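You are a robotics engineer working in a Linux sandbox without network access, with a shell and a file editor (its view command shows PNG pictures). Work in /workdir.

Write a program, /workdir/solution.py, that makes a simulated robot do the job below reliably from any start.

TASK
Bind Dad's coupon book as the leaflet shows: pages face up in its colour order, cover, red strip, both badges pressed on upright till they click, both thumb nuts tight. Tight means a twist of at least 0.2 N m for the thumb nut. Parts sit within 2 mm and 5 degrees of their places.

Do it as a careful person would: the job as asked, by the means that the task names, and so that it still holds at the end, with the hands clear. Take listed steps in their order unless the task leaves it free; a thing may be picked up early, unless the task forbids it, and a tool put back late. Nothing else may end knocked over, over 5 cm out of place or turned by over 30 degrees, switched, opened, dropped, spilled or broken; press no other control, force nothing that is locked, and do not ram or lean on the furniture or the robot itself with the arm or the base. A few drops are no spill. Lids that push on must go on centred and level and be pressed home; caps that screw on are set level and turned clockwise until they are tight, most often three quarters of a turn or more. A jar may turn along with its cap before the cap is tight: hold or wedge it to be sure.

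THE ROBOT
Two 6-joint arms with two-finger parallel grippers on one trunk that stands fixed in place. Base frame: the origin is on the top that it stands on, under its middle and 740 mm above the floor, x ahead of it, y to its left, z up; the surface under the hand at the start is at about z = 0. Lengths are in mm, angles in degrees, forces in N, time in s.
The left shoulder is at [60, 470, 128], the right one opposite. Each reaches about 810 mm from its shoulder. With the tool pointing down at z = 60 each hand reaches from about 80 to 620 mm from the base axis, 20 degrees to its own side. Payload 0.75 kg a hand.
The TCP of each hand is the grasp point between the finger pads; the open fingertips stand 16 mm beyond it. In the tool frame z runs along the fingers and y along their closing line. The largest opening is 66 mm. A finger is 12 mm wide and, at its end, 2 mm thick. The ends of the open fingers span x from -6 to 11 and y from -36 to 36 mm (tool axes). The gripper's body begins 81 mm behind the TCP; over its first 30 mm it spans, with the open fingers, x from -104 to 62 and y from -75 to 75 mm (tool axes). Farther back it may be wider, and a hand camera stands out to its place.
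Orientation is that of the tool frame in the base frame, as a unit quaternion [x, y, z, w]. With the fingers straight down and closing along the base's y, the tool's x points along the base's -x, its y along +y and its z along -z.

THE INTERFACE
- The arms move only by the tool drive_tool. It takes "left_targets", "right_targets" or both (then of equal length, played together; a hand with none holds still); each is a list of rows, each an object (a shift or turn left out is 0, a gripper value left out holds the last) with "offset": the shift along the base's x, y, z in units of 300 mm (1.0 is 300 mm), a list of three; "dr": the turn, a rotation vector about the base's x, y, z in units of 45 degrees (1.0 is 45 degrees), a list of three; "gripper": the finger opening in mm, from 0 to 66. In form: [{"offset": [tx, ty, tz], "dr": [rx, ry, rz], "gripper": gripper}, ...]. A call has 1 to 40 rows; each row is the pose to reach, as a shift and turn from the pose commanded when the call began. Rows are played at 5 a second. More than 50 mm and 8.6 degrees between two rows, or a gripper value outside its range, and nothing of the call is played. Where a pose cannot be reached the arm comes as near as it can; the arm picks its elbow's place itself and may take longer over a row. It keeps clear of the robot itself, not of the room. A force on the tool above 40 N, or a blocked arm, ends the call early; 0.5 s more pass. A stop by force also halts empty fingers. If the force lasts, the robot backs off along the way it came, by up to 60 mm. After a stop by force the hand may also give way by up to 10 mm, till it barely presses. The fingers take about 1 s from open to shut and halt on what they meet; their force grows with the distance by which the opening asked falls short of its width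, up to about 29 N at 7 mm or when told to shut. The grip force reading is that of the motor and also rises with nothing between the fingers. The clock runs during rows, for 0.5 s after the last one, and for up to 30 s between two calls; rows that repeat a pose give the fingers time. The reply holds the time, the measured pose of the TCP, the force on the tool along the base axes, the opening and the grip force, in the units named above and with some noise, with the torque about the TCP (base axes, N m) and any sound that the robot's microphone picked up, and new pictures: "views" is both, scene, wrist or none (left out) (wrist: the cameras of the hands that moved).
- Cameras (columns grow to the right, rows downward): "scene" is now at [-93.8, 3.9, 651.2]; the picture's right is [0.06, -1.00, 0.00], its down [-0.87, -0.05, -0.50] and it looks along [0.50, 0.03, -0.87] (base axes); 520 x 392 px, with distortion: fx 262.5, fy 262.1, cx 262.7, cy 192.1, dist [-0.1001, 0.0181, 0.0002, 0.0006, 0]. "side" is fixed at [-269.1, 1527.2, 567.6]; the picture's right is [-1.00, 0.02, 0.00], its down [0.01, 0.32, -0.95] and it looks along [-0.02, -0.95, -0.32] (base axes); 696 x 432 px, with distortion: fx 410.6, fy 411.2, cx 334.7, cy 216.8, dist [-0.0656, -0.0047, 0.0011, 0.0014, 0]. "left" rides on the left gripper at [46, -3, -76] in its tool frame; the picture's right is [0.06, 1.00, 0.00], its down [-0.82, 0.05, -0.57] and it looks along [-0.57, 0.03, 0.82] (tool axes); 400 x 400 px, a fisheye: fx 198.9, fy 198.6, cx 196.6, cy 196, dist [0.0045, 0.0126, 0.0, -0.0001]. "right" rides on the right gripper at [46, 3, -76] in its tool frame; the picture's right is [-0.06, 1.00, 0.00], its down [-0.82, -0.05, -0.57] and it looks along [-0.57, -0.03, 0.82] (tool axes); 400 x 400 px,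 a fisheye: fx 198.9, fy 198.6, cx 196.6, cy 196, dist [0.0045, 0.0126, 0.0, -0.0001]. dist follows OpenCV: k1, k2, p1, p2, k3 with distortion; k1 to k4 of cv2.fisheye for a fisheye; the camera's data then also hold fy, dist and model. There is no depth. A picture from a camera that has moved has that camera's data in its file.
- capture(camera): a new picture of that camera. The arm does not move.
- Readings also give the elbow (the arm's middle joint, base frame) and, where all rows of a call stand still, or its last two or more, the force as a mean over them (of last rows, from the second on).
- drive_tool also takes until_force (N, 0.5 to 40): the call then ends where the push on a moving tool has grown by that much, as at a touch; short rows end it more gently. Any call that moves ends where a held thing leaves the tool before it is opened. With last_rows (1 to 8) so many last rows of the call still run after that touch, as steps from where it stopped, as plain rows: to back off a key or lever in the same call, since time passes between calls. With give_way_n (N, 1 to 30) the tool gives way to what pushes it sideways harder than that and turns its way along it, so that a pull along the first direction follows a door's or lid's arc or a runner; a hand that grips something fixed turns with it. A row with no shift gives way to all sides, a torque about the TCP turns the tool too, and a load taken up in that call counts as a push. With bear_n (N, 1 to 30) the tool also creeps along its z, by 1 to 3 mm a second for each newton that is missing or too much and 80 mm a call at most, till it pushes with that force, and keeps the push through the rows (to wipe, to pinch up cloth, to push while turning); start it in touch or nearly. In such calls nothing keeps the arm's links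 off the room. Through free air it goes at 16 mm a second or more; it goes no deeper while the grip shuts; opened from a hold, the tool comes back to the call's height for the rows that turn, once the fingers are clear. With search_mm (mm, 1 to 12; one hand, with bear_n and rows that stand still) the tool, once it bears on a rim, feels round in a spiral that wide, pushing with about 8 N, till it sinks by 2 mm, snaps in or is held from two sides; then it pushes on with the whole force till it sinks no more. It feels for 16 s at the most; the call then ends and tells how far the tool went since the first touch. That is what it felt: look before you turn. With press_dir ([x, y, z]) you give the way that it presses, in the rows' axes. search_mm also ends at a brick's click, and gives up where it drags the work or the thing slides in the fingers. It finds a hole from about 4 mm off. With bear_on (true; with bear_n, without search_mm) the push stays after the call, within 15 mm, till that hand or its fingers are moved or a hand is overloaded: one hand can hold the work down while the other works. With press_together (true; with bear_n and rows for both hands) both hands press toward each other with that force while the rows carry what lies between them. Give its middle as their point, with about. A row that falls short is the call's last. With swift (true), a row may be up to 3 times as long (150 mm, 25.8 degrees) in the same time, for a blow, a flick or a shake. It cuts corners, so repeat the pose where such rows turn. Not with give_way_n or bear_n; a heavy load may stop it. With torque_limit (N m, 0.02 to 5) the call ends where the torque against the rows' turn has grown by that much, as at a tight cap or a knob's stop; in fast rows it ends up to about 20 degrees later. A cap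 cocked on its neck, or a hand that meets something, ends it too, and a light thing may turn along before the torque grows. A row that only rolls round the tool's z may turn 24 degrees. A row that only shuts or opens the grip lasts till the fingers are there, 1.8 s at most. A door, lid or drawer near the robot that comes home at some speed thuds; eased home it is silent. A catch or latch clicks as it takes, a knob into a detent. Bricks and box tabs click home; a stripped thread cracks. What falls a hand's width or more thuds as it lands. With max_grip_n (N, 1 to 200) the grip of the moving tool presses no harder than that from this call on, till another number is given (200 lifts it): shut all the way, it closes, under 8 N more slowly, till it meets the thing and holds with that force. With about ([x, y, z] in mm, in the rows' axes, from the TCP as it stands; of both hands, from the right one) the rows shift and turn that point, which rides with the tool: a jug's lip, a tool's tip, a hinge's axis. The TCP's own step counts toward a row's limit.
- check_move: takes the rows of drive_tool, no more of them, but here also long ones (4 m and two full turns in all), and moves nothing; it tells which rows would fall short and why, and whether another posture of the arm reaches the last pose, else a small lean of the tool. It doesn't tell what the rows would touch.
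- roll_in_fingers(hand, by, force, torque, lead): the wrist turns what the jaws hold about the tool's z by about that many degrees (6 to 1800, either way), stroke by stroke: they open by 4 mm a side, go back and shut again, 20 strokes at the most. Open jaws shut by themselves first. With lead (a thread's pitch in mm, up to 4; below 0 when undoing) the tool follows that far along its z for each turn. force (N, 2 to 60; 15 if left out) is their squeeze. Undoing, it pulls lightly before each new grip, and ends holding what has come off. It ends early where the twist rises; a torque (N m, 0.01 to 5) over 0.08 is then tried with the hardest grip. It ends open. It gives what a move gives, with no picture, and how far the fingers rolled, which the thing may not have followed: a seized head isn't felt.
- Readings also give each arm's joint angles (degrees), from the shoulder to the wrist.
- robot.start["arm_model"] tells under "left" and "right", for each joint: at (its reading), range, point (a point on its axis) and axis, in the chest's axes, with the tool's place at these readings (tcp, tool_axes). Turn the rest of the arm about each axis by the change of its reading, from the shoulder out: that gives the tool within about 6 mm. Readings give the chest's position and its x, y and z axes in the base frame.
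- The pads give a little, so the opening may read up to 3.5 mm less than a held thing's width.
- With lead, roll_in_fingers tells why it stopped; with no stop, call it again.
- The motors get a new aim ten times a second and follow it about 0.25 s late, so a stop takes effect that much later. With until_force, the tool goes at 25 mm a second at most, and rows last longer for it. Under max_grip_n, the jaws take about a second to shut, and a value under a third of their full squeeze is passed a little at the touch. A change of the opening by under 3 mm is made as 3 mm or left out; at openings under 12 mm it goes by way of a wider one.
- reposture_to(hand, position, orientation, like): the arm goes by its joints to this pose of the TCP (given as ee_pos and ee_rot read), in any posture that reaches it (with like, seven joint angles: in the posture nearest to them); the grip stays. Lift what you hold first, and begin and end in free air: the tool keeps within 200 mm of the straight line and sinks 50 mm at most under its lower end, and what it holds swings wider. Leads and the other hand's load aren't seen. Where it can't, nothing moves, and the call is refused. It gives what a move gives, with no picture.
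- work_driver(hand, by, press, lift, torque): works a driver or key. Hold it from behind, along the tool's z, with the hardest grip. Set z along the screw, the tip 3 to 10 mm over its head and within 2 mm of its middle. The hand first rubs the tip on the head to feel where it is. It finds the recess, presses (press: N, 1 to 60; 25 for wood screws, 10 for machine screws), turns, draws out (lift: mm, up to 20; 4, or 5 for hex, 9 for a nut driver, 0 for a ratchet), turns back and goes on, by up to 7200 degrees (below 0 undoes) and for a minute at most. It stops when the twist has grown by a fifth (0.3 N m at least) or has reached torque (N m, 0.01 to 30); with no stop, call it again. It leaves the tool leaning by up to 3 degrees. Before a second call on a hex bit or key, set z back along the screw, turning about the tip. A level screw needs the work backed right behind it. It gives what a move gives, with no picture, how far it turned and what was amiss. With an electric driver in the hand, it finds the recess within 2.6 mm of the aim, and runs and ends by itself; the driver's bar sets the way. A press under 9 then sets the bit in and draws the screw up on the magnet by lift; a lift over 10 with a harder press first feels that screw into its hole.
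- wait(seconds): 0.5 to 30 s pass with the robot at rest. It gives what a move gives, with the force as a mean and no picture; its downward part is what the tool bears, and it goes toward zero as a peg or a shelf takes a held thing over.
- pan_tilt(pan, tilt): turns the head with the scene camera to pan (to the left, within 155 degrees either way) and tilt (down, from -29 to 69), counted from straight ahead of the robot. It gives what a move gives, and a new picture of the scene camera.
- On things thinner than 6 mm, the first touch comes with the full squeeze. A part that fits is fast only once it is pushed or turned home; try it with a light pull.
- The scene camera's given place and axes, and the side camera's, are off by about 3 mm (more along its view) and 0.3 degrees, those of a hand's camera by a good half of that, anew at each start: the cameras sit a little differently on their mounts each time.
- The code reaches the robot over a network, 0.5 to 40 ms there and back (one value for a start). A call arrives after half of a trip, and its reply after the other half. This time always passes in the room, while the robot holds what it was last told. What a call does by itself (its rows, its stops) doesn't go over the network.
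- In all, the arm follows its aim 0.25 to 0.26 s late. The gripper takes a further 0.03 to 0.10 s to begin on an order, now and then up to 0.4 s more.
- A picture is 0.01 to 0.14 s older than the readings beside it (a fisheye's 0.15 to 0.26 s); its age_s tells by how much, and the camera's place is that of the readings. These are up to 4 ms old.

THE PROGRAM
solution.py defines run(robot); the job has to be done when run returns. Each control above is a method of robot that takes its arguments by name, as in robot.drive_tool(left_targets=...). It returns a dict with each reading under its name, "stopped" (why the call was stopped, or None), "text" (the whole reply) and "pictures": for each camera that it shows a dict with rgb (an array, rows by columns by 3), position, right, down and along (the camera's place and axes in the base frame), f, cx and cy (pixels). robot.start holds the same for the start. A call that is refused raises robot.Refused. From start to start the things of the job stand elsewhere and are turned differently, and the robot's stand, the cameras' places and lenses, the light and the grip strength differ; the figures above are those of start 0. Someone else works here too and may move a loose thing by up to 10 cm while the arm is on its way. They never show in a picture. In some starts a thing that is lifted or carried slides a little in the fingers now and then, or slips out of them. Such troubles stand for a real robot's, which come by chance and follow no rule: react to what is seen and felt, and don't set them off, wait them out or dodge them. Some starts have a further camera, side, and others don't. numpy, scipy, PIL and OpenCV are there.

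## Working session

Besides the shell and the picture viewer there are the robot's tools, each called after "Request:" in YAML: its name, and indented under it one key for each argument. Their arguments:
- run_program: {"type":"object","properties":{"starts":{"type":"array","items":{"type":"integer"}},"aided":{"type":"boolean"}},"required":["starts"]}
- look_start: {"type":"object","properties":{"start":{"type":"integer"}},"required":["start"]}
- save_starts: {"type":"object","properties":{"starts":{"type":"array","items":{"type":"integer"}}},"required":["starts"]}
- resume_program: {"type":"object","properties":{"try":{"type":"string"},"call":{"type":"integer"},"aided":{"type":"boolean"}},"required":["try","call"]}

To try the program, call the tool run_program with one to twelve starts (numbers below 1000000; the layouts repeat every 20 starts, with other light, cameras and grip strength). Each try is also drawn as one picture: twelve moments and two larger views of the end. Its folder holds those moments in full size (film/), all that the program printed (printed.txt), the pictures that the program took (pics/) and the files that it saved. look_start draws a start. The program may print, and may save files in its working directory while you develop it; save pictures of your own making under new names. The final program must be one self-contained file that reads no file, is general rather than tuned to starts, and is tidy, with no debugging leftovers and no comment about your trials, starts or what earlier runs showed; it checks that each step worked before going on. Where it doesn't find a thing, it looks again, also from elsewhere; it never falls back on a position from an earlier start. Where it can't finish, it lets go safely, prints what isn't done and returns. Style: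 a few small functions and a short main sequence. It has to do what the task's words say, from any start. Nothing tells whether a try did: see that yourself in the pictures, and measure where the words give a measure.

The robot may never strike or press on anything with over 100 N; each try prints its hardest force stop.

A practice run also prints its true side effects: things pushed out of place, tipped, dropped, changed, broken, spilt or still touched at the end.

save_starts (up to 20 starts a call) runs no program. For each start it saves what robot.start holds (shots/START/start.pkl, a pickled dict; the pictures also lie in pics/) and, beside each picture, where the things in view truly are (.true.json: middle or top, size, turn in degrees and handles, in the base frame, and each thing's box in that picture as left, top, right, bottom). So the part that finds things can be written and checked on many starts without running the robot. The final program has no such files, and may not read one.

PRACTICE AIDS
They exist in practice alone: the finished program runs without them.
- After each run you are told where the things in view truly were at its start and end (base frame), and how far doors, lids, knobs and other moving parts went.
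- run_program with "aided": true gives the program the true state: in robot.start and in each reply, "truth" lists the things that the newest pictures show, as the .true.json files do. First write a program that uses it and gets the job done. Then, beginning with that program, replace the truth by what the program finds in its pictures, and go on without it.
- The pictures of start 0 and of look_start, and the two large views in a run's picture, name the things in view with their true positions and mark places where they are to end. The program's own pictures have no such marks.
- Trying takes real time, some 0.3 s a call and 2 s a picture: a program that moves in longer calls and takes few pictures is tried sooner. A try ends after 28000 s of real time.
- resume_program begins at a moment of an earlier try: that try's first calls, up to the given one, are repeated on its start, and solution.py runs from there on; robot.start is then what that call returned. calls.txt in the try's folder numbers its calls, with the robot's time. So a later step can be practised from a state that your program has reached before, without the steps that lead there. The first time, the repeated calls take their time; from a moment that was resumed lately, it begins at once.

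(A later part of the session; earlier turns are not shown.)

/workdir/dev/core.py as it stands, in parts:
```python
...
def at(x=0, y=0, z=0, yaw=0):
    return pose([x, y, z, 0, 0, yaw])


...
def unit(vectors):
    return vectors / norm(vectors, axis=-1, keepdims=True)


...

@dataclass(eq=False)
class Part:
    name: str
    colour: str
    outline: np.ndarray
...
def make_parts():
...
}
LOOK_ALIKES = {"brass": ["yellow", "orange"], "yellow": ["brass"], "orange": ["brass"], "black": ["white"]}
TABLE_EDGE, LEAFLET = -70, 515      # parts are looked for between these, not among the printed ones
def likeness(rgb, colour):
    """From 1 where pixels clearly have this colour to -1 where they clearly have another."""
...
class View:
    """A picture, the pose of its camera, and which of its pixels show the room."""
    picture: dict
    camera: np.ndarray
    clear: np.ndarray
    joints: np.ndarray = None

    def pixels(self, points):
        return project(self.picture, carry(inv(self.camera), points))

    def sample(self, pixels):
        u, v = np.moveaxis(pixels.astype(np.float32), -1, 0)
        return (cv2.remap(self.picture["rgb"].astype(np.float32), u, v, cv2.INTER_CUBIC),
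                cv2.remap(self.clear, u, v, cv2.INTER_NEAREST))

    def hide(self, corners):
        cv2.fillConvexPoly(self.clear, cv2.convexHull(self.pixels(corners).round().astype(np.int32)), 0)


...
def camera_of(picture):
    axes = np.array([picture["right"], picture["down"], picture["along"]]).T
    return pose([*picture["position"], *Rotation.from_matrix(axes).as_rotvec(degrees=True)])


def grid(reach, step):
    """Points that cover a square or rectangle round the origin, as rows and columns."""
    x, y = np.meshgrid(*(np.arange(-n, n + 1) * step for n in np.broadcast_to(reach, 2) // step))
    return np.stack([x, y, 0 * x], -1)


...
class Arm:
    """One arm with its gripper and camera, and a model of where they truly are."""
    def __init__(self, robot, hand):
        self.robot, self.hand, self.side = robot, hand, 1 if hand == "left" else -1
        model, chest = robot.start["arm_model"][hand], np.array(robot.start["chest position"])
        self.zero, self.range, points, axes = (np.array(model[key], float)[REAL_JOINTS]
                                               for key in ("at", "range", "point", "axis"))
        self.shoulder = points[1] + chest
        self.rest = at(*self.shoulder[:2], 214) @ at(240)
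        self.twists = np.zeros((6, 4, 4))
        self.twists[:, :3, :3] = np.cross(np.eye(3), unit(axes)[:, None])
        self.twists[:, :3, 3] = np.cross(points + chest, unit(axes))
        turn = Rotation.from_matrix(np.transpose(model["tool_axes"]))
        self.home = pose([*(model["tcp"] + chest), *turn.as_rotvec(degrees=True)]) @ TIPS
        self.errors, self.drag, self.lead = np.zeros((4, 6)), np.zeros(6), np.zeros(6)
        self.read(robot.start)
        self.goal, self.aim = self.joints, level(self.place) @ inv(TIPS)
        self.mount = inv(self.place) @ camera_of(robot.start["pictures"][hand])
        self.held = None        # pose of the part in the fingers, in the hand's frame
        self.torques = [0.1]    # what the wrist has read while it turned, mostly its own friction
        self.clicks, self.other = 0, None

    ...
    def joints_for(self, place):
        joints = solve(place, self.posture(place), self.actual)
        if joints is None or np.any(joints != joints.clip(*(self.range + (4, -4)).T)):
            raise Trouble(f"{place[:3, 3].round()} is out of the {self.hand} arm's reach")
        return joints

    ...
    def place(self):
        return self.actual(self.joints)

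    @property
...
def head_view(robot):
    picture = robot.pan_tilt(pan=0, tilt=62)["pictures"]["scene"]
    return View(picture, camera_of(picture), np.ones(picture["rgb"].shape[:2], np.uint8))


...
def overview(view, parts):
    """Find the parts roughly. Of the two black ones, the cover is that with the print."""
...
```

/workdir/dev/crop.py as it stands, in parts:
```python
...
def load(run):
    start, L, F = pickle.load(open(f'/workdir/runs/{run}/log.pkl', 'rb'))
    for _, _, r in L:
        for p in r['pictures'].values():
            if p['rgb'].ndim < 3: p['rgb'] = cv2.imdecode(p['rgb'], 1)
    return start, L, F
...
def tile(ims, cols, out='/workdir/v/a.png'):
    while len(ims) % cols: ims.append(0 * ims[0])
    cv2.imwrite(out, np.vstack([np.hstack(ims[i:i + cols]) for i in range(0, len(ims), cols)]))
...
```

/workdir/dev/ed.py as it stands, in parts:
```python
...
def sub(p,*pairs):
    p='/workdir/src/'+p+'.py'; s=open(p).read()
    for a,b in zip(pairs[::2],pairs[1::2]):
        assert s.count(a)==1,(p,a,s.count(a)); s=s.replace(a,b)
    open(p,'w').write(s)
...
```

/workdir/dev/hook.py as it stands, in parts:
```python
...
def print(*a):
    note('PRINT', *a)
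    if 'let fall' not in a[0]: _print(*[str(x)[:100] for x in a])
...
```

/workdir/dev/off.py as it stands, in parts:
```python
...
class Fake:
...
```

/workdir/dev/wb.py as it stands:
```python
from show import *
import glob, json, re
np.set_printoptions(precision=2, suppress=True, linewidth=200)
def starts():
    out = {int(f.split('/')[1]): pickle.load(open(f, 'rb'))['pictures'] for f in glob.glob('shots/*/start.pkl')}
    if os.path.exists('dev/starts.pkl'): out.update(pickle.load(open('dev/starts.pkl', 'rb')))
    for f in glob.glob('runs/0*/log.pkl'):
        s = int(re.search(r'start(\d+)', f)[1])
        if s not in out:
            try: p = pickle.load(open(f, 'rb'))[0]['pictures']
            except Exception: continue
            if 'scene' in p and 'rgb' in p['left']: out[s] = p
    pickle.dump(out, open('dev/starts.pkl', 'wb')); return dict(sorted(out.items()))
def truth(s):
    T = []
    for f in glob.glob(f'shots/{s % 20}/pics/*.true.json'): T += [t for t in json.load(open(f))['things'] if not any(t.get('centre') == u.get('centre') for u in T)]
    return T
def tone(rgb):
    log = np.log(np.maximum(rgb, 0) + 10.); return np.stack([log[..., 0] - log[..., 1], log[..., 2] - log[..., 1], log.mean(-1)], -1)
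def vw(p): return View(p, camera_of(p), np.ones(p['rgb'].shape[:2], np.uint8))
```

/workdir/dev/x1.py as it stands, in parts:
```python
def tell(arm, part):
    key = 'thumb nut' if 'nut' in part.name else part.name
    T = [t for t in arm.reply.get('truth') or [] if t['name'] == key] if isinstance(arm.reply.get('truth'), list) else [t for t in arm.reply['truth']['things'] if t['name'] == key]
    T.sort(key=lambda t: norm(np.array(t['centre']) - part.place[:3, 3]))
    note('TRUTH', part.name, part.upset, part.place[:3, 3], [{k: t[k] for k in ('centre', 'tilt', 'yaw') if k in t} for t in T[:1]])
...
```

```bash
cd /workdir && cat src/p5.py
```

```text
# ---------------------------------------------------------------- handling

SHEET_IN_HAND = np.array([5, 2, 3, 2, 6, 2])
DISC_IN_HAND = np.array([1.5, 2, 2, 0.3, 0.3, 20])
STACKED = LYING * (1, 1, 0.3, 1, 1, 1)
NUDGES = np.vstack([(0, 0), rosette([0.6] * 3), -rosette([1] * 3), rosette([1.4] * 5)])
RUBS = (4, 0), (-4, 0), (0, 0), (0, 4), (0, -4), (0, 0)
TOUCHING = 11                   # N, as read with the joints' friction
SNUG, TIGHT = 0.1, 0.28         # N m, with a margin over the 0.2 that is asked
STROKE, WRIST_END = 135, 155    # a stroke ends with the flats of a nut where they began


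def close_on(arm, part, hand, depth):
    """Grip a part this far below its top, after a last look at where it is."""
    arm.move(hand @ at(z=10), gripper=part.gape)
    before = part.place
    if not sight(arm.look(), part, 10, LYING) or norm(gap(part.place, before)[:2]) > 8:
        raise Trouble(f"the {part.name} has moved")
    arm.settle(at(*gap(part.place, before)[:2], 8) @ hand, 1.2)
    top = hand[2, 3] + gap(part.place, before)[2]
    arm.sink(top - depth)
    arm.ease()
    if arm.place[2, 3] > top + 2:
        raise Trouble(f"something beside the {part.name} is in the way")
    arm.held = inv(arm.place) @ part.place
    arm.grip(0)
    note(" gripped", part.name, arm.opening, arm.held)
    if not holds(arm, part):
        raise Trouble(f"the fingers missed the {part.name}")


def holds(arm, part):
    return abs(arm.opening + 1.5 - part.width) < 3


def check_grip(arm, part, view, spread=None):
    """See how a part sits in the fingers. Tells whether it shows clearly there."""
    if arm.opening < 5:
        raise Trouble(f"the {part.name} has slipped out")
    if spread is None:
        spread = DISC_IN_HAND if part.small else SHEET_IN_HAND
    share, place = refine(view, part, arm.place @ arm.held, spread)
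    note("  held", part.name, share, inv(arm.place) @ place)
    if seen := share > 0.72:
        arm.held = inv(arm.place) @ place
    part.place = arm.place @ arm.held
    return seen


def choose_hold(arm, part, seat, attempt):
    """A pose of the hand on a part: another at each attempt, clear of the posts, and handy for the seat."""
    def meets_post(hold):
        book_in_hand = inv(part.place @ hold) @ seat @ inv(part.seat)
        x, y, _ = abs(carry(book_in_hand, [(*post, POST_TOP) for post in POSTS])).T
        return part.astray and any((x < 26) & (abs(y - part.gape / 2 - 7) < 13))

    if part.small:
        ways = [at(yaw=15)] + [at(yaw=yaw - yaw_of(part.place)) for yaw in (90, 45, 0, -45)]
    else:
        ways = [at(shift) for shift in (0, 0, 16, -16, 30, -30)]
    hold = min(np.roll(ways, -attempt, 0), key=meets_post)
    hold = min(hold, hold @ at(yaw=180),
               key=lambda hold: max(abs(arm.wrist(place @ hold)) for place in (part.place, seat)))
    return part.place @ hold @ at(1.5)


def pick(arm, part, hand):
    """Take a part with the hand in a given pose, and lift it."""
    on_rack = not part.small and abs(part.corners()[:, 2] - part.thickness - RACK).max() < 2.2
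    arm.travel(at(z=40) @ hand)
    close_on(arm, part, hand, 9 if on_rack else max(6, part.thickness - 2.5))
    if part.small:
        check_grip(arm, part, arm.look(), LYING)
    arm.rise(25, 6)
    if part.astray and part.small and hand[2, 3] > TRAY + part.thickness + 8:
        raise Trouble(f"the {part.name} may have come aslant into the fingers")
    part.astray = False


def release(arm, part):
    arm.ease()
    part.place, arm.held = arm.place @ arm.held, None
    arm.grip(part.gape)
    arm.rise(30, 6)


def lay(arm, part, place):
    """Set a held part down on the table or a tray."""
    arm.travel(at(z=15) @ place @ inv(arm.held))
    check_grip(arm, part, arm.look())
    arm.move(at(z=-1) @ place @ inv(arm.held), stride=3)
    release(arm, part)


def tumble(arm, part, yaw):
    """Take an upset part, tip it over, and set it down on the free table beside the trunk.

    Only there can the hand lean both ways, for a quarter turn. A part that the fingers
    get by its faces would turn like a wheel, so it is swung round for the next grip.
    """
    site = at(10, 200 * arm.side, part.width / 2)
    if norm(gap(part.place, site)[:2]) < 30:
        take = pose([0, 0, 0, 0, 38, 0]) @ at(z=-3)
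    else:
        take = inv(part.place) @ arm.handiest(part.place @ at(yaw=yaw) @ at(3)) @ at(1.5, 0, -3)
    arm.travel(part.place @ take @ at(z=40), gripper=part.gape + 8)
    glimpse([arm.look()], part)
    arm.settle(at(z=25) @ part.place @ take, 1.5)
    arm.sink(part.place[2, 3] - 2)
    arm.ease()
    arm.grip(0)
    note(" took", part.name, arm.opening, gap(arm.place, part.place), arm.push)
    arm.rise(30, 6)
    if arm.opening > 5:
        leave = pose([0, 0, 0, 0, -52, 0]) if arm.opening > part.thickness + 2 else at(yaw=-90 * arm.side)
        arm.travel(at(z=15) @ site @ leave @ at(z=-3))
        arm.sink(site[2, 3] - 2)
        arm.ease()
        arm.grip(part.gape + 8)
        arm.rise(30, 6)
        part.place = site


def unprop(arm, sheet):
    """Take a sheet that leans on the posts by its faces, and let it sink on its back on the free table."""
    hand = arm.handiest(level(sheet.place))
    facing = np.sign(hand[:3, 1] @ sheet.place[:3, 2])
    arm.travel(hand @ at(z=40), gripper=66)
    arm.settle(hand @ at(0, 4 * facing, 26), 1.5)
    arm.sink(hand[2, 3] - 10)
    arm.ease()
    arm.grip(0)
    note(" took", sheet.name, arm.opening, gap(arm.place, sheet.place), arm.reply[arm.hand + "_ft_force"])
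    arm.rise(40, 6)
    if arm.opening > 0.7:
        sheet.place = arm.handiest(at(50, 200 * arm.side, sheet.thickness, 90))
        arm.travel(sheet.place @ pose([0, facing * sheet.width / 2, 45, 35 * facing, 0, 0]))
        arm.sink(12)
        arm.ease()
        arm.grip(min(arm.opening + 14, 66))
        arm.move(arm.place @ at(z=80), stride=6)


def turn_up(arm, part, book):
    """Measure a part, and work it until it lies face up."""
    for yaw in (90, -90, 0, 180) * 2:
        locate(arm, part, book)
        if part.upset:
            tumble(arm, part, yaw)
        elif part.propped:
            unprop(arm, part)
        else:
            return
    raise Trouble(f"the {part.name} does not come face up")


def sight_seat(arm, part, book):
    """Look past the held part at the book, from across it. Gives the part's seat."""
    top, base = book.sheets[-1], book.under(part)
    arm.travel(arm.handiest(book.seat(top) @ inv(top.seat) @ at(z=66, yaw=90)) @ at(37))
    view = arm.look()
    if not check_grip(arm, part, view):
        raise Trouble(f"the {part.name} has shifted in the fingers")
    view.hide(part.corners(1))
    book.mask(view, top)
    reach, least = (40, 0.75) if top.broad else (20, 0.6)
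    if not sight(view, top, reach, STACKED, least):
        raise Trouble("the book has moved")
    if base is not top:
        view.hide(top.corners(3))
        _, base.place = refine(view, base, book.seat(base), STACKED)
        note("  base", _, gap(base.place, book.seat(base)))
    return book.seat(part, base)


def thread(arm, part, book):
    """Lower the held part until its posts or its stud have entered it."""
    clicks = arm.clicks
    for nudge in NUDGES:
        seat = sight_seat(arm, part, book)
        if part.colour == "brass":
            seat, arm.held = arm.handiest(seat), at(*arm.held[:3, 3])
        hand = seat @ at(*nudge, part.travel) @ inv(arm.held)
        arm.move(at(z=13) @ hand)
        arm.settle(at(z=1.5) @ hand, 0.5)
        arm.sink(hand[2, 3] - 7.5)
        seen = check_grip(arm, part, arm.look())
        note(" PROBE", part.name, part.lift(seat) - part.travel, gap(part.place, seat @ at(*nudge, part.travel)))
        entered = seen and part.lift(seat) < max(part.travel - 4.5, 1)
        if arm.clicks > clicks or entered and part.askew(seat) < 2.2:
            return
        arm.rise(20)
    raise Trouble(f"the {part.name} does not go on")


def press(arm, place, force, rubs=()):
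    """Press on a place with the shut fingers, and rub it to and fro. Tells whether it clicked."""
    place, clicks = arm.handiest(level(place)), arm.clicks
    arm.travel(place @ at(z=20), gripper=0)
    arm.settle(place @ at(z=6), 1.2)
    arm.sink(place[2, 3])
    arm.bear(force)
    arm.move(*(at(*rub) @ arm.actual(arm.goal) for rub in rubs), stride=1.5)
    arm.ease()
    arm.rise(30, 6)
    return arm.clicks > clicks


# ------------------------------------------------------------------- steps

def lay_board(arm, board, book):
    """Lay the back board where both hands reach it."""
    lay(arm, board, book.seat(board))


def slip_on(arm, part, book):
    """Thread a leaf or a nut, lower it as far as it goes, and let it go."""
    thread(arm, part, book)
    arm.sink(book.sheets[-1].place[2, 3] + 1.5)
    release(arm, part)
    part.place = book.seat(part)


def flatten(arm, leaf, book):
    """If a leaf hangs on the posts, rub it down."""
    for attempt in range(6):
        note(" LIFT", leaf.name, leaf.lift(book.seat(leaf)), gap(leaf.place, book.seat(leaf)))
        if leaf.lift(book.seat(leaf)) < 1.6 + 0.3 * attempt:
            return
        press(arm, leaf.place @ at(0, 18 - leaf.seat[1, 3]), TOUCHING, RUBS)
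        leaf.place[2, 3] = book.seat(leaf)[2, 3]
        locate(arm, leaf, book)
    raise Trouble(f"the {leaf.name} does not lie flat")


def add_badge(arm, badge, book):
    """Set a badge upright on its stud, and press it on."""
    clicks = arm.clicks
    thread(arm, badge, book)
    for force in 17, 23, 28:
        if arm.clicks == clicks:
            arm.bear(force)
    release(arm, badge)
    badge.fast = arm.clicks > clicks
    note(" PRESSED", badge.fast)


def click_home(arm, badge, book):
    """Press on a badge that has not clicked yet."""
    for force in 28, 32, 35:
        badge.fast = badge.fast or press(arm, badge.place, force)
    if not badge.fast:
        raise Trouble(f"the {badge.name} does not click")


def steady(arm, badge, away):
    """Hold the book down by a badge, with the hand leaning away from the other one."""
    x, y = 1.2 * away + (0, arm.side)
    lean = at(yaw=np.degrees(np.arctan2(y, x))) @ pose([0, 0, 0, 0, 42, 0])
    arm.move(*(at(*badge.place[:3, 3]) @ lean @ at(z=back) for back in (120, 35)), gripper=66)
    arm.learn(0.7)
    if not sight(arm.look(), badge, 25, LEVEL * (1, 1, 1, 5, 5, 1)):
        raise Trouble("the book has moved")
    arm.move(at(z=7) @ at(*badge.place[:3, 3]) @ lean, stride=5, gripper=0)
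    arm.sink(badge.place[2, 3] - 15)
    arm.bear(TOUCHING)
    note("  steadied", gap(arm.place, badge.place), arm.joints)


def stroke(arm, nut, joints):
    """Give a nut one stroke of the wrist, in small steps once it resists. Tells whether it got tight."""
    arm.stay(joints)
    arm.grip(0)
    nut.fast, turned, torques = True, 0, [0]
    while turned < STROKE:
        step = min(15 if torques[-1] < SNUG else 5, STROKE - turned)
        arm.twist(step)
        torques.append(arm.resistance)
        turned += step
        if sum(torque > TIGHT for torque in torques) == 2:
            note("  twisted", np.array(torques[1:]), arm.opening, arm.place[:3, 3], arm.reply[arm.hand + "_ft_force"], arm.reply[arm.other.hand + "_ee_pos"], arm.reply[arm.other.hand + "_ft_force"])
            return True
    note("  twisted", np.array(torques[1:]), arm.opening, arm.place[:3, 3], arm.reply[arm.hand + "_ft_force"], arm.reply[arm.other.hand + "_ee_pos"], arm.reply[arm.other.hand + "_ft_force"])
    arm.grip(nut.gape)
    arm.roll(-STROKE)
    return False


def screw(arm, nut, badge):
    """Give a nut a few strokes while the other hand holds the book. Tells whether it got tight."""
    x, y = away = unit(gap(badge.place, nut.place)[:2])
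    clear = at(*nut.place[:3, 3], np.degrees(np.arctan2(-y, -x)))   # the gripper's bulk faces away
    start = np.clip(arm.wrist(clear) + STROKE / 2, STROKE - WRIST_END, WRIST_END)
    close_on(arm, nut, clear @ at(yaw=start - arm.wrist(clear)), 7)
    joints = arm.joints
    try:
        steady(arm.other, badge, away)
        return any(stroke(arm, nut, joints) for _ in range(6))
    finally:
        release(arm, nut)
        arm.other.move(*(at(z=12) @ arm.other.place @ at(z=back) for back in (0, 100)), stride=10)
        arm.other.park()


def tighten(arm, nut, book):
    """Screw a nut down until it is tight, and still is at a fresh grip."""
    if arm.hand == "left":      # only the left hand can hold the book from the side of the badges
        arm = arm.other
        locate_book(arm, book)
        locate(arm, nut, book)
    badge = next(part for part in book.fittings if part.seat[0, 3] * nut.seat[0, 3] < 0)
    tight = []
    for _ in range(7):
        tight.append(screw(arm, nut, badge))
        if tight[-2:] == [True, True]:
            print(f"{nut.name}: tight at {arm.resistance:.2f} N m")
            return
        locate(arm, nut, book)
    raise Trouble(f"the {nut.name} does not get tight")


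def covers(view, leaf, sheet):
    """Whether a leaf hides the sheet under it at the spine, as it does not if it lies beside the posts."""
    band = carry(leaf.place @ at(0, leaf.width / 2 + 7, -leaf.thickness), grid((60, 2), 1))
    rgb, clear = view.sample(view.pixels(band))
    note("  covers", (likeness(rgb, sheet.colour) * clear).mean())
    return (likeness(rgb, sheet.colour) * clear).sum() < 0


def seated(arm, part, book):
    """Whether a part that has just been measured is on its posts or stud, and the right way round."""
    seat = book.seat(part)
    note(" SEATED?", part.name, gap(part.place, seat))
    face_up = not (part.upset or part.propped)
    entered = part.fast or part.lift(seat) < part.travel - 2
    if not (face_up and entered and norm(gap(part.place, seat)[:2]) < 7 and part.askew(seat) < 5):
        return False
    return part.small or not book.bound or covers(arm.look(), part, book.sheets[-1])


def let_go(arm, part, origin):
    """After trouble, lay back what the hand holds in the air, and get clear."""
    part.astray = True
    with suppress(Trouble):
        if arm.held is not None and holds(arm, part) and (arm.place @ arm.held)[2, 3] - part.thickness > 42:
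            lay(arm, part, origin)
    if arm.held is not None:
        release(arm, part)
        part.place[2, 3] = RACK + part.thickness


def fit(arms, part, book, add, fasten):
    """Add a part to the book, see that it sits in its place, and fasten it."""
    origin = part.place
    for attempt in range(9):
        arm = min(arms, key=lambda arm: arm.distance(part) - 60 * (arm.parked and attempt > 2))
        note("=====", part.name, arm.hand, arm.reply["clock"])
        try:
            arm.other.park()
            turn_up(arm, part, book)
            if apart := norm(gap(part.place, book.seat(part) @ inv(part.seat))[:2]) > 90:
                origin = part.place
            if book.bound and (apart or part.small):
                locate_book(arm, book)
            if not (part.fast or seated(arm, part, book)):
                pick(arm, part, choose_hold(arm, part, book.seat(part), attempt))
                add(arm, part, book)
                locate(arm, part, book)
            if seated(arm, part, book):
                return fasten and fasten(arm, part, book)
        except Trouble as trouble:
            print(f"{part.name}: {trouble}")
            let_go(arm, part, origin)
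    raise Trouble(f"the {part.name} does not get into its place")


def run(robot):
    left, right = arms = Arm(robot, "left"), Arm(robot, "right")
    left.other, right.other = right, left
    board, leaves, badges, nuts = make_parts()
    loose = [board, *leaves, *badges, *nuts]
    try:
        survey(arms, loose)
        book = Book(loose)
        for parts, add, fasten in (([board], lay_board, None), (leaves, slip_on, flatten),
                                   (badges, add_badge, click_home), (nuts, slip_on, tighten)):
            for part in parts:
                checkpoint(arms, book)
                fit(arms, part, book, add, fasten)
                book.bound.append(loose.pop(0))
        print("The book is bound.")
    except (Trouble, robot.Refused) as trouble:
        print(f"Not done: {', '.join(part.name for part in loose)} ({trouble}).")
    for arm in arms:
        with suppress(Trouble):
            arm.park()
```

```bash
cd /workdir && cat dev/show.py dev/final.sh dev/build.sh dev/hook.py dev/ed.py; ls runs | tail -30; df -h . | tail -1
```

```text
from off import *
import sys,os
def load(r):
    S,L,M=pickle.load(open(f'runs/{r}/log.pkl','rb'))
    for _,_,q in L:
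        for p in q['pictures'].values():
            if p['rgb'].ndim<3: p['rgb']=cv2.imdecode(p['rgb'],1)
    return S,L,M
def view_of(d):
    sh=d['picture']['rgb'].shape[:2]; return View(d['picture'],d['camera'],np.unpackbits(d['clear']).reshape(sh),d['joints'])
b,l,g,n=make_parts(); PP={p.name:p for p in [b]+l+g+n}
if __name__=='__main__':
    S,L,M=load(sys.argv[1]); ims=[]; k=float(os.environ.get('K',1.3))
    for i in map(int,sys.argv[2:]):
        im=None
        while not L[i-1][2]["pictures"]: i+=1
        for m in M:
            if m[0]==i: im=draw(view_of(m[1]),PP[m[2]],m[5][1],k,im)
        if im is None: im=cv2.resize(list(L[i-1][2]['pictures'].values())[0]['rgb'],(round(400*k),)*2)
        im=im[:int(310*k)].copy(); cv2.putText(im,str(i),(5,20),0,.7,(255,255,0)); ims.append(im)
    c=min(len(ims),int(4/k)); ims+=[ims[0]*0]*(-len(ims)%c)
    save([ims[i:i+c] for i in range(0,len(ims),c)])
#!/bin/bash
# the program without its notes -> solution.py
cd /workdir; cat src/p?.py | grep -vE '^\s*(note|checkpoint)\(' > solution.py
python3 - <<'PY'
import ast, re, builtins
src = open('/workdir/solution.py').read()
tree = ast.parse(src)
ns = {}; exec(compile(src, 'solution.py', 'exec'), ns)
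names = [n.id for n in ast.walk(tree) if isinstance(n, ast.Name) and isinstance(n.ctx, ast.Load)]
attrs = [n.attr for n in ast.walk(tree) if isinstance(n, ast.Attribute) and isinstance(n.ctx, ast.Load)]
for n in ast.walk(tree):
    if isinstance(n, (ast.FunctionDef, ast.ClassDef)) and n.name not in names + attrs: print('unused def', n.name)
    if isinstance(n, ast.Attribute) and isinstance(n.ctx, ast.Store) and n.attr not in attrs: print('unused attr', n.attr)
for k in ns:
    if k not in names and k not in ('__builtins__', '__doc__'): print('unused global', k)
for f in ast.walk(tree):
    if isinstance(f, ast.FunctionDef):
        loads = {n.id for n in ast.walk(f) if isinstance(n, ast.Name) and isinstance(n.ctx, ast.Load)}
        stores = {n.id for n in ast.walk(f) if isinstance(n, ast.Name) and isinstance(n.ctx, ast.Store)} | {a.arg for a in f.args.args}
        for s in stores - loads - {'_'}: print('unused local', f.name, s)
allstores = {n.id for n in ast.walk(tree) if isinstance(n, ast.Name) and isinstance(n.ctx, ast.Store)} | {a.arg for a in ast.walk(tree) if isinstance(a, ast.arg)} | {n.name for n in ast.walk(tree) if isinstance(n, (ast.FunctionDef, ast.ExceptHandler))}
for n in set(names) - allstores - set(ns) - set(dir(builtins)): print('undefined', n)
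print(len(src.splitlines()), 'lines, longest', max(map(len, src.splitlines())))
PY
#!/bin/bash
# usage: build.sh [extra dev files]  -> solution.py
cd /workdir; cat src/p?.py > dev/core.py; cat dev/core.py "$@" > solution.py


import pickle, traceback
np.set_printoptions(precision=2, suppress=True, linewidth=200)
LOG = []; NOTES = []; CHECK = {}; KNOWN = ['', 'clock', 'chest position', 'chest axes', 'head pan, tilt', 'truth', 'pictures', 'text', 'stopped', 'stops so far']
def note(*a):
    NOTES.append(' '.join(str(x) for x in [len(LOG), *[gap(x, np.eye(4)) if getattr(x, "shape", 0) == (4, 4) else round(float(x), 2) if isinstance(x, (float, np.floating)) else x for x in a]]))
_print = print
def print(*a):
    note('PRINT', *a)
    if 'let fall' not in a[0]: _print(*[str(x)[:100] for x in a])
def checkpoint(arms, book):
    L = lambda a: None if a is None else np.round(a, 6).tolist()
    CHECK[len(book.bound)] = dict(call=len(LOG), bound=len(book.bound), site=L(book.site), places=[L(p.place) for p in book.bound + book.loose],
        arms=[{k: L(getattr(a, k)) for k in ('errors', 'mount', 'drag', 'lead', 'goal', 'aim')} for a in arms])
    note('CHECKPOINT', len(book.bound))
FITS = []; _refine = refine
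def refine(view, part, guess, spread):
    out = _refine(view, part, guess, spread)
    FITS.append((len(LOG), dict(picture=view.picture, camera=view.camera.copy(), clear=np.packbits(view.clear), joints=view.joints), part.name, guess, spread, out)); return out
class Spy:
    def __init__(s, robot): s.robot, s.start, s.Refused = robot, robot.start, robot.Refused
    def __getattr__(s, name):
        def call(**kw):
            r = getattr(s.robot, name)(**kw); LOG.append((name, kw, r))
            if r['stopped']: note('STOPPED', r['stopped'])
            for l in r['text'].split('\n'):
                if l.split(':')[0] not in KNOWN and not l.startswith(('left_', 'right_', 'stopped')) and 'picture' not in l and 'joints allow' not in l: note('TEXT', l[:300])
            return r
        return call
def slim():
    for _, _, r in LOG:
        for p in r['pictures'].values(): p['rgb'] = cv2.imencode('.jpg', p['rgb'], [1, 97])[1]
_run = run
def run(robot):
    try: _run(Spy(robot))
    except Exception: note(traceback.format_exc()); _print(traceback.format_exc()[-400:])
    finally:
        slim(); pickle.dump((robot.start, LOG, FITS), open('log.pkl', 'wb')); pickle.dump(CHECK, open('check.pkl', 'wb')); open('notes.txt', 'w').write('\n'.join(NOTES) + '\n')
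import re
def sub(p,*pairs):
    p='/workdir/src/'+p+'.py'; s=open(p).read()
    for a,b in zip(pairs[::2],pairs[1::2]):
        assert s.count(a)==1,(p,a,s.count(a)); s=s.replace(a,b)
    open(p,'w').write(s)
def put(p,name,text):
    "replace a def (top level or method) by text"
    p='/workdir/src/'+p+'.py'; s=open(p).read()
    m=re.search(r'^( *)def '+name+r'\(.*?\n(?=\n+(?!\1 )(?: *\S|\Z)|\Z)',s,re.S|re.M); assert m,name
    open(p,'w').write(s[:m.start()]+text.strip('\n')+'\n'+s[m.end():] if text else s[:m.start()]+s[m.end():].lstrip('\n'))
034_start87
034_start89
034_start92
034_start93
035_start101
035_start103
035_start104
035_start106
035_start110
035_start114
035_start116
035_start119
036_start101
037_start101
038_start101
039_start100
039_start102
039_start105
039_start107
039_start108
039_start109
040_start109
041_start109
042_start102
043_start105
043_start107
043_start111
043_start112
043_start113
043_start115
/dev/vda        252G  5.6G   76G   7% /
```

```bash
cd /workdir && PYTHONPATH=$PYTHONPATH:dev python3 - <<'EOF'
from wb import *
S = starts()
print(list(S))
rows=[]
for s in (0,107,list(S)[30],list(S)[60]):
    p=S[s]
    rows.append(np.hstack([cv2.resize(p[c]['rgb'],(330 if c=='scene' else 250,250),interpolation=cv2.INTER_AREA) for c in ('scene','left','right')]))
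cv2.imwrite('v/a.png',np.vstack(rows)[...,::-1])
EOF
```

```text
[0, 1, 2, 3, 4, 5, 6, 7, 8, 9, 10, 11, 12, 13, 14, 15, 16, 17, 18, 19, 20, 24, 60, 61, 62, 63, 64, 66, 69, 70, 74, 76, 77, 79, 80, 87, 89, 91, 92, 93, 100, 101, 102, 103, 104, 105, 106, 107, 108, 109, 110, 111, 112, 113, 114, 115, 116, 119, 1000, 1001, 1002, 1003, 1004, 1005, 1006, 1007, 1008, 1009, 1010, 1011, 1012, 1013, 1014, 1015, 1016, 1017, 1018, 1019]
```

View /workdir/v/a.png

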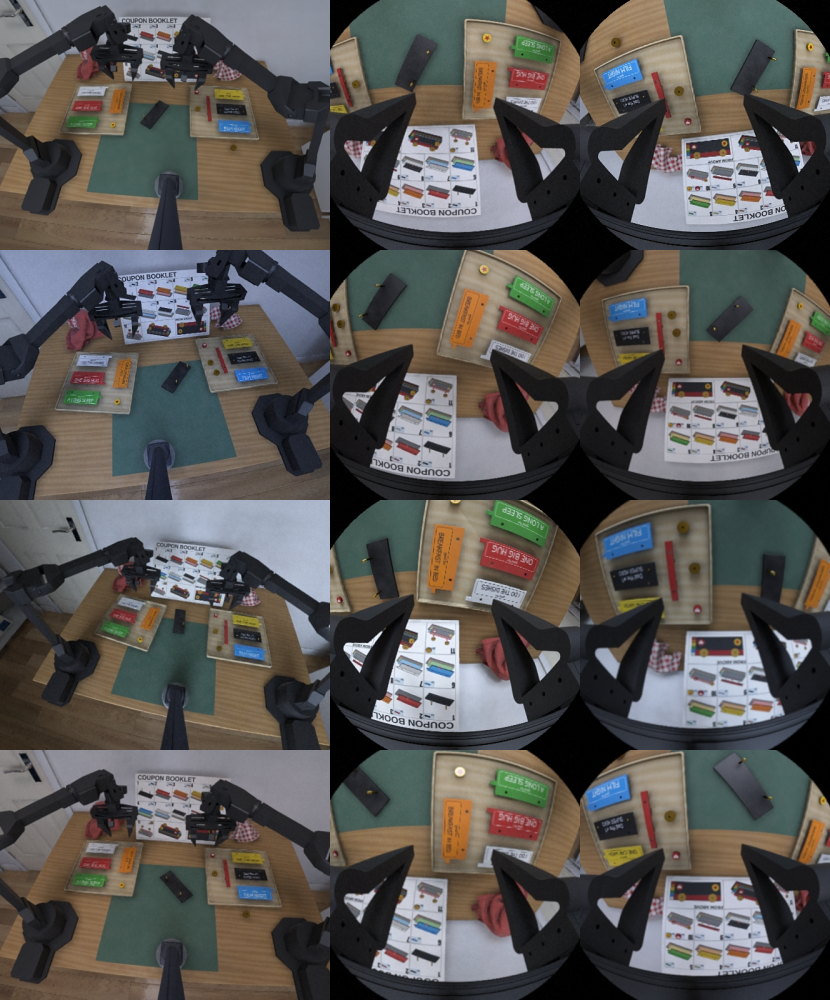

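```bash
cd /workdir && cat dev/off.py | head -40; PYTHONPATH=$PYTHONPATH:dev python3 - <<'EOF'
from wb import *
S = starts()
def mat(p):
    v = vw(p)
    rgb, clear = v.sample(v.pixels(grid((200, 300), 5) + (200, 0, 0)))
    red, green, blue = np.moveaxis(rgb, -1, 0)
    sel = (clear > 0) & (green > 1.12 * red) & (abs(blue - green) < green / 4) & (green > 50)
    return np.median(rgb[sel], 0), sel.sum()
for c in ('scene','left','right'):
    M = np.array([mat(p[c])[0] for p in S.values()]); N = np.array([mat(p[c])[1] for p in S.values()])
    T = tone(M)
    print(c, np.median(M,0), 'n', N.min(), np.median(N), 'tone', np.median(T,0), T.min(0), T.max(0))
    def mat2(p):
        v = vw(p)
        rgb, clear = v.sample(v.pixels(grid((200, 300), 5) + (200, 0, 0)))
        sel = likeness(rgb, 'mat') * clear > 0
        return np.median(rgb[sel], 0)
    T2 = tone(np.array([mat2(p[c]) for p in S.values()]))
    print('   by likeness', abs(T2-T).max(0), T2[list(S).index(107)], T[list(S).index(107)])
    def mat3(p):
        rgb = p['rgb'].astype(np.float32); g = np.ones(3)
        for _ in range(3):
            m = np.median(rgb[likeness(rgb * g, 'mat') > 0.5], 0); g = np.array([67,88,83])/m
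        return m
    T3 = tone(np.array([mat3(p[c]) for p in S.values()]))
    print('   whole picture', abs(T3-T).max(0), T3[list(S).index(107)])
EOF
```

```text
from core import *
import pickle,time
np.set_printoptions(precision=2,suppress=True,linewidth=200)
class Fake:
    def __init__(s,start): s.start=start
    def capture(s,camera): return s.next
    def drive_tool(s,**k): return s.next
def setup(s):
    st,L=pickle.load(open(f'runs/004_start{s}/log.pkl','rb'))
    board,leaves,badges,nuts=make_parts(); parts=[board]+leaves+[badges[0],nuts[0],badges[1],nuts[1]]
    for p,t in zip(parts,st['truth']):
        p.place=at(*t['centre'][:2],t['foot_top_z'][0]+p.thickness,t['yaw'])@at(-6*('page' in p.name))
    rb=Fake(st); out=[]
    for h in('left','right'):
        A=Arm(rb,h); V=[]
        for l in L:
            if l['tag']=='cal' and l['h']==h: rb.next=l['r']; V.append(A.look())
        out.append((A,V))
    return parts,out
def cal(s):
    parts,out=setup(s); E=pickle.load(open('dev/E.pkl','rb'))
    for A,V in out:
        A.errors=E[s,A.hand]
        for v in V: v.camera=A.camera(v.joints)
    return parts,out
def save(rows,name='v/a.png'): cv2.imwrite(name,np.vstack([np.hstack(r) for r in rows]).clip(0,255).astype(np.uint8)[:,:,::-1])
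def draw(v,p,T,k=2,im=None):
    if im is None: im=cv2.resize(v.picture['rgb'],None,fx=k,fy=k,interpolation=cv2.INTER_CUBIC)
    e=trace(v,p,T,2); m=e.misses(T)
    for uv,n,d in zip(v.pixels(carry(T,e.points)),e.across,m):
        q=uv if abs(d)>50 else uv-n*d
        cv2.circle(im,tuple(((q+.5)*k).astype(int)),1,(255,0,255) if abs(d)>50 else (0,255,0) if abs(d)<1 else (0,0,255),-1)
    return im
scene [65.29 87.17 82.01] n 4353 4904.5 tone [-0.25 -0.05  4.48] [-0.32 -0.12  4.23] [-0.16  0.08  4.69]
   by likeness [0. 0. 0.] [-0.32  0.07  4.45] [-0.32  0.08  4.45]
   whole picture [0.01 0.01 0.04] [-0.33  0.07  4.45]
left [71.38 94.68 87.96] n 182 2078.0 tone [-0.24 -0.06  4.55] [-0.37 -0.14  4.37] [-0.11  0.01  4.79]
   by likeness [0.03 0.01 0.02] [-0.24 -0.05  4.48] [-0.24 -0.05  4.48]
   whole picture [0.03 0.02 0.03] [-0.24 -0.05  4.49]
right [75.15 98.43 92.67] n 472 2099.5 tone [-0.24 -0.06  4.59] [-0.31 -0.13  4.31] [-0.18  0.01  4.83]
   by likeness [0. 0. 0.] [-0.23 -0.05  4.44] [-0.23 -0.05  4.44]
   whole picture [0.01 0.01 0.03] [-0.23 -0.06  4.44]
```

```bash
cd /workdir && PYTHONPATH=$PYTHONPATH:dev python3 - <<'EOF'
from wb import *
S = starts()
MAT=np.array([69,91,86])
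def est(rgb, pad=1000):
    rgb = rgb.astype(np.float32); m = likeness(rgb,'mat')>0.5
    return np.median(np.vstack([rgb[m], np.tile(MAT,(pad,1))]),0), m.sum()
for c in ('scene','left','right'):
    R = {s: est(p[c]['rgb']) for s,p in S.items()}
    T = {s: tone(r[0]) for s,r in R.items()}
    print(c, 'fewest', [(s, int(R[s][1]), T[s]) for s in sorted(R, key=lambda s:R[s][1])[:4]])
    for k in (0,1):
        o = sorted(T, key=lambda s:T[s][k]); print('  ', k, [(s, int(R[s][1]), round(float(T[s][k]),2)) for s in o[:3]+o[-3:]])
import glob
for f in sorted(glob.glob('runs/04[3]*/log.pkl')+glob.glob('runs/039*/log.pkl')):
    try: St,L,M = load(f.split('/')[1])
    except Exception as e: print(f,e); continue
    for c in ('left','right'):
        pics=[r['pictures'][c]['rgb'] for _,_,r in L if c in r['pictures']]
        if not pics: continue
        E = [est(p,0) for p in pics[::4]]
        T = np.array([tone(e[0]) for e in E if e[1]>8000])
        print(f, c, 'start', tone(est(St['pictures'][c]['rgb'])[0]), 'run', np.median(T,0), T.std(0))
EOF
```

```text
scene fewest [(10, 13870, array([-0.23, -0.08,  4.42])), (1018, 14534, array([-0.2 , -0.12,  4.49])), (104, 14578, array([-0.22, -0.05,  4.51])), (74, 15111, array([-0.29, -0.03,  4.4 ]))]
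   0 [(107, 22094, -0.31), (1005, 15197, -0.3), (74, 15111, -0.29), (62, 18646, -0.2), (1018, 14534, -0.2), (1001, 15872, -0.16)]
   1 [(66, 25139, -0.12), (1018, 14534, -0.12), (14, 18526, -0.11), (80, 23796, 0.0), (1007, 15256, 0.0), (107, 22094, 0.07)]
left fewest [(24, 959, array([-0.25, -0.05,  4.52])), (20, 3918, array([-0.25, -0.04,  4.51])), (80, 4506, array([-0.26, -0.01,  4.55])), (17, 6120, array([-0.25, -0.05,  4.52]))]
   0 [(115, 17555, -0.37), (64, 16271, -0.35), (60, 23137, -0.3), (70, 23485, -0.18), (6, 18907, -0.18), (110, 12383, -0.18)]
   1 [(114, 17489, -0.12), (6, 18907, -0.11), (12, 19859, -0.11), (115, 17555, -0.01), (60, 23137, 0.0), (64, 16271, 0.01)]
right fewest [(105, 3812, array([-0.27, -0.01,  4.55])), (1015, 9461, array([-0.27, -0.04,  4.51])), (7, 10589, array([-0.24, -0.05,  4.69])), (93, 10756, array([-0.23, -0.05,  4.45]))]
   0 [(77, 23227, -0.3), (1007, 16903, -0.29), (1005, 22889, -0.29), (110, 29718, -0.2), (1013, 18068, -0.18), (1000, 17586, -0.18)]
   1 [(16, 21683, -0.13), (14, 26898, -0.12), (12, 18703, -0.12), (105, 3812, -0.01), (24, 19684, -0.01), (1007, 16903, 0.01)]
runs/039_start100/log.pkl left start [-0.27 -0.05  4.75] run [-0.26 -0.05  4.68] [0.01 0.   0.07]
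runs/039_start100/log.pkl right start [-0.29 -0.03  4.65] run [-0.28 -0.03  4.58] [0.01 0.   0.06]
runs/039_start102/log.pkl left start [-0.23 -0.08  4.41] run [-0.23 -0.08  4.36] [0.01 0.   0.06]
runs/039_start102/log.pkl right start [-0.24 -0.06  4.63] run [-0.22 -0.06  4.55] [0.01 0.   0.03]
runs/039_start105/log.pkl left start [-0.29 -0.03  4.56] run [-0.29 -0.02  4.44] [0.01 0.   0.06]
runs/039_start105/log.pkl right start [-0.27 -0.01  4.55] run [-0.28 -0.01  4.53] [0.01 0.   0.01]
runs/039_start107/log.pkl left start [-0.24 -0.04  4.49] run [-0.22 -0.04  4.47] [0.01 0.   0.04]
runs/039_start107/log.pkl right start [-0.23 -0.04  4.44] run [-0.23 -0.05  4.45] [0.01 0.01 0.02]
runs/039_start108/log.pkl left start [-0.25 -0.02  4.53] run [-0.23 -0.01  4.43] [0.01 0.   0.06]
runs/039_start108/log.pkl right start [-0.24 -0.01  4.46] run [-0.24 -0.01  4.39] [0.01 0.   0.06]
runs/039_start109/log.pkl left start [-0.26 -0.07  4.6 ] run [-0.24 -0.06  4.5 ] [0.   0.   0.05]
runs/039_start109/log.pkl right start [-0.25 -0.07  4.49] run [-0.26 -0.08  4.45] [0. 0. 0.]
runs/043_start105/log.pkl left start [-0.29 -0.03  4.56] run [-0.29 -0.02  4.45] [0.01 0.01 0.05]
runs/043_start105/log.pkl right start [-0.27 -0.01  4.55] run [-0.27 -0.01  4.49] [0.01 0.01 0.04]
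runs/043_start107/log.pkl left start [-0.24 -0.04  4.49] run [-0.23 -0.04  4.47] [0.01 0.   0.05]
runs/043_start107/log.pkl right start [-0.23 -0.04  4.44] run [-0.23 -0.05  4.43] [0.01 0.01 0.05]
runs/043_start111/log.pkl left start [-0.23 -0.06  4.54] run [-0.22 -0.05  4.47] [0.01 0.   0.1 ]
runs/043_start111/log.pkl right start [-0.26 -0.07  4.59] run [-0.25 -0.07  4.54] [0.01 0.01 0.06]
runs/043_start112/log.pkl left start [-0.25 -0.08  4.43] run [-0.24 -0.08  4.31] [0.01 0.01 0.06]
runs/043_start112/log.pkl right start [-0.27 -0.06  4.33] run [-0.26 -0.06  4.25] [0.01 0.01 0.04]
runs/043_start113/log.pkl left start [-0.24 -0.07  4.44] run [-0.24 -0.06  4.4 ] [0.01 0.01 0.07]
runs/043_start113/log.pkl right start [-0.23 -0.07  4.67] run [-0.22 -0.07  4.5 ] [0.01 0.01 0.06]
runs/043_start115/log.pkl left start [-0.37 -0.01  4.63] run [-0.36  0.    4.58] [0.01 0.01 0.06]
runs/043_start115/log.pkl right start [-0.25 -0.06  4.66] run [-0.24 -0.06  4.59] [0.01 0.01 0.07]
numpy/_core/fromnumeric.py:3860: RuntimeWarning: Mean of empty slice.
  return _methods._mean(a, axis=axis, dtype=dtype,
numpy/_core/_methods.py:136: RuntimeWarning: invalid value encountered in divide
  ret = um.true_divide(
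```

```bash
cd /workdir && cp -r src old/src_043 && PYTHONPATH=$PYTHONPATH:dev python3 - <<'EOF'
from ed import *
sub('p2','''LOOK_ALIKES = {''','''MAT = np.array([69, 90, 86])      # the green mat, as a camera without a cast shows it
LOOK_ALIKES = {''',
'''@dataclass
class View:
    """A picture, the pose of its camera, and which of its pixels show the room."""
''','''def white_balance(picture):
    """Gains that take the cast out of a camera's colours, if it shows enough of the mat to tell."""
    rgb = picture["rgb"].astype(np.float32)
    gains = MAT / np.median(np.vstack([rgb[likeness(rgb, "mat") > 0.5], [MAT] * 500]), 0)
    return gains / gains.mean()


@dataclass
class View:
    """A picture, the pose of its camera, and which of its pixels show the room."""
''',
'''    joints: np.ndarray = None

    def pixels''','''    joints: np.ndarray = None
    gains: np.ndarray = 1

    def pixels''',
'''u, v, cv2.INTER_CUBIC),''','''u, v, cv2.INTER_CUBIC) * self.gains,''')
sub('p3','''        self.held = None        # pose''','''        self.gains = white_balance(robot.start["pictures"][hand])
        self.held = None        # pose''',
'''                    self.joints)
        cv2.circle''','''                    self.joints, self.gains)
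        cv2.circle''')
sub('p4','''    return View(picture, camera_of(picture), np.ones(picture["rgb"].shape[:2], np.uint8))''',
'''    return View(picture, camera_of(picture), np.ones(picture["rgb"].shape[:2], np.uint8),
                gains=white_balance(picture))''')
EOF
sed -i "s/joints=view.joints), part.name/joints=view.joints, gains=view.gains), part.name/" dev/hook.py
sed -i "s/reshape(sh),d\['joints'\])/reshape(sh),d['joints'],d.get('gains',1))/" dev/show.py
dev/build.sh dev/hook.py
cat > dev/ov3.py <<'EOF'
from wb import *
import core, sys
core.note = lambda *a: None
from multiprocessing import Pool
S = starts()
def one(a):
    s, wbal, cast = a
    p = dict(S[s]['scene'])
    p['rgb'] = (p['rgb'] * np.array(cast)).clip(0,255).astype(np.uint8)
    v = vw(p)
    if wbal: v.gains = white_balance(p)
    b,l,g,n = make_parts(); parts=[b,*l,*g,*n]
    overview(v, parts)
    T = np.array([t['centre'][:2] for t in truth(s) if 'centre' in t])
    names = [t['name'] for t in truth(s) if 'centre' in t]
    bad = []
    for q in parts:
        d = norm(T - q.place[:2,3], axis=1); i = d.argmin()
        key = q.name.split()[0] if 'nut' not in q.name else 'nut'
        if d[i] > 25: bad.append((q.name, names[i], round(d[i])))
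    return s, bad
if __name__ == '__main__':
    print([t['name'] for t in truth(0)])
    with Pool(2) as P:
        for wbal in (0,1):
            for s,bad in P.imap(one, [(s,wbal,(1,1,1)) for s in S]):
                if bad: print(wbal, s, bad, flush=True)
EOF
time PYTHONPATH=$PYTHONPATH:dev timeout 560 python3 dev/ov3.py
```

```text
['book back board', 'coupon page', 'coupon page', 'coupon page', 'coupon page', 'coupon page', 'coupon page', 'book front board', 'spine strip', 'star badge', 'thumb nut', 'heart badge', 'thumb nut', 'cover tray', 'page tray', 'coupon book leaflet']
0 9 [('heart badge', 'thumb nut', 121)]
0 14 [('heart badge', 'thumb nut', 75)]
0 107 [('white page', 'coupon page', 33)]
1 9 [('heart badge', 'thumb nut', 121)]
1 14 [('heart badge', 'thumb nut', 75)]
real	6m36.868s
user	12m20.091s
sys	0m38.291s
```

```bash
cd /workdir && PYTHONPATH=$PYTHONPATH:dev python3 - <<'EOF'
from wb import *
import glob
out=[]
for f in sorted(glob.glob('shots/*/start.pkl')):
    st=pickle.load(open(f,'rb'))
    a=[Arm(Fake(st),h) for h in ('left','right')]
    out.append([*a[0].shoulder,*a[1].shoulder])
out=np.array(out); print(len(out), out.min(0), out.max(0))
A=a[0]
for z in (20,40,66,100,150,190):
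    for r in range(500,700,2):
        try: A.joints_for(at(*(A.shoulder[:2]+r*unit(np.array([175,-520]))),z,90))
        except Trouble: print(z,r); break
print(A.range)
EOF
grep -n "PRINT\|=====" runs/043_start113/notes.txt | sed -n 1,80p
```

```text
40 [  59.8  469.8  127.8   59.8 -470.2  127.8] [  60.3  470.2  128.2   60.3 -469.8  128.2]
20 596
40 594
66 588
100 578
150 558
190 540
[[-175.  175.]
 [-104.   70.]
 [   2.  178.]
 [-175.  175.]
 [-105.  126.]
 [-175.  175.]]
30:34 ===== back board right 92.4
55:56 ===== red page left 49.7
81:81 PRINT red page: let fall
82:83 ===== red page right 144.1
156:143 ===== orange page left 205.2
181:167 PRINT orange page: let fall
182:169 ===== orange page right 334.9
251:224 ===== yellow page right 507.3
276:247 PRINT yellow page: let fall
277:249 ===== yellow page right 561.9
323:284 ===== green page left 391.0
346:305 PRINT green page: let fall
347:307 ===== green page left 679.6
396:344 ===== blue page right 634.3
422:369 PRINT blue page: let fall
423:371 ===== blue page right 811.2
505:439 ===== white page left 758.3
532:465 PRINT white page: let fall
533:467 ===== white page right 953.6
551:474 ===== cover right 1031.2
580:497 PRINT cover: let fall
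581:499 ===== cover right 1083.9
694:577 PRINT cover: the cover does not lie flat
695:577 ===== cover right 1253.1
757:629 ===== strip right 1359.0
782:653 PRINT strip: let fall
783:655 ===== strip right 1410.5
911:777 PRINT strip: the strip does not lie flat
912:777 ===== strip right 1679.5
967:829 ===== star badge left 1018.0
989:850 PRINT star badge: let fall
990:852 ===== star badge left 1830.7
1037:890 ===== heart badge right 1788.6
1062:914 PRINT heart badge: let fall
1063:916 ===== heart badge right 1961.0
1085:935 PRINT heart badge: the heart badge may have come aslant into the fingers
1088:941 ===== heart badge right 2008.1
1174:1015 ===== first thumb nut right 2173.8
1201:1041 PRINT first thumb nut: let fall
1202:1043 ===== first thumb nut right 2222.4
1301:1149 ===== second thumb nut right 2452.8
1350:1194 PRINT The book is bound.
```

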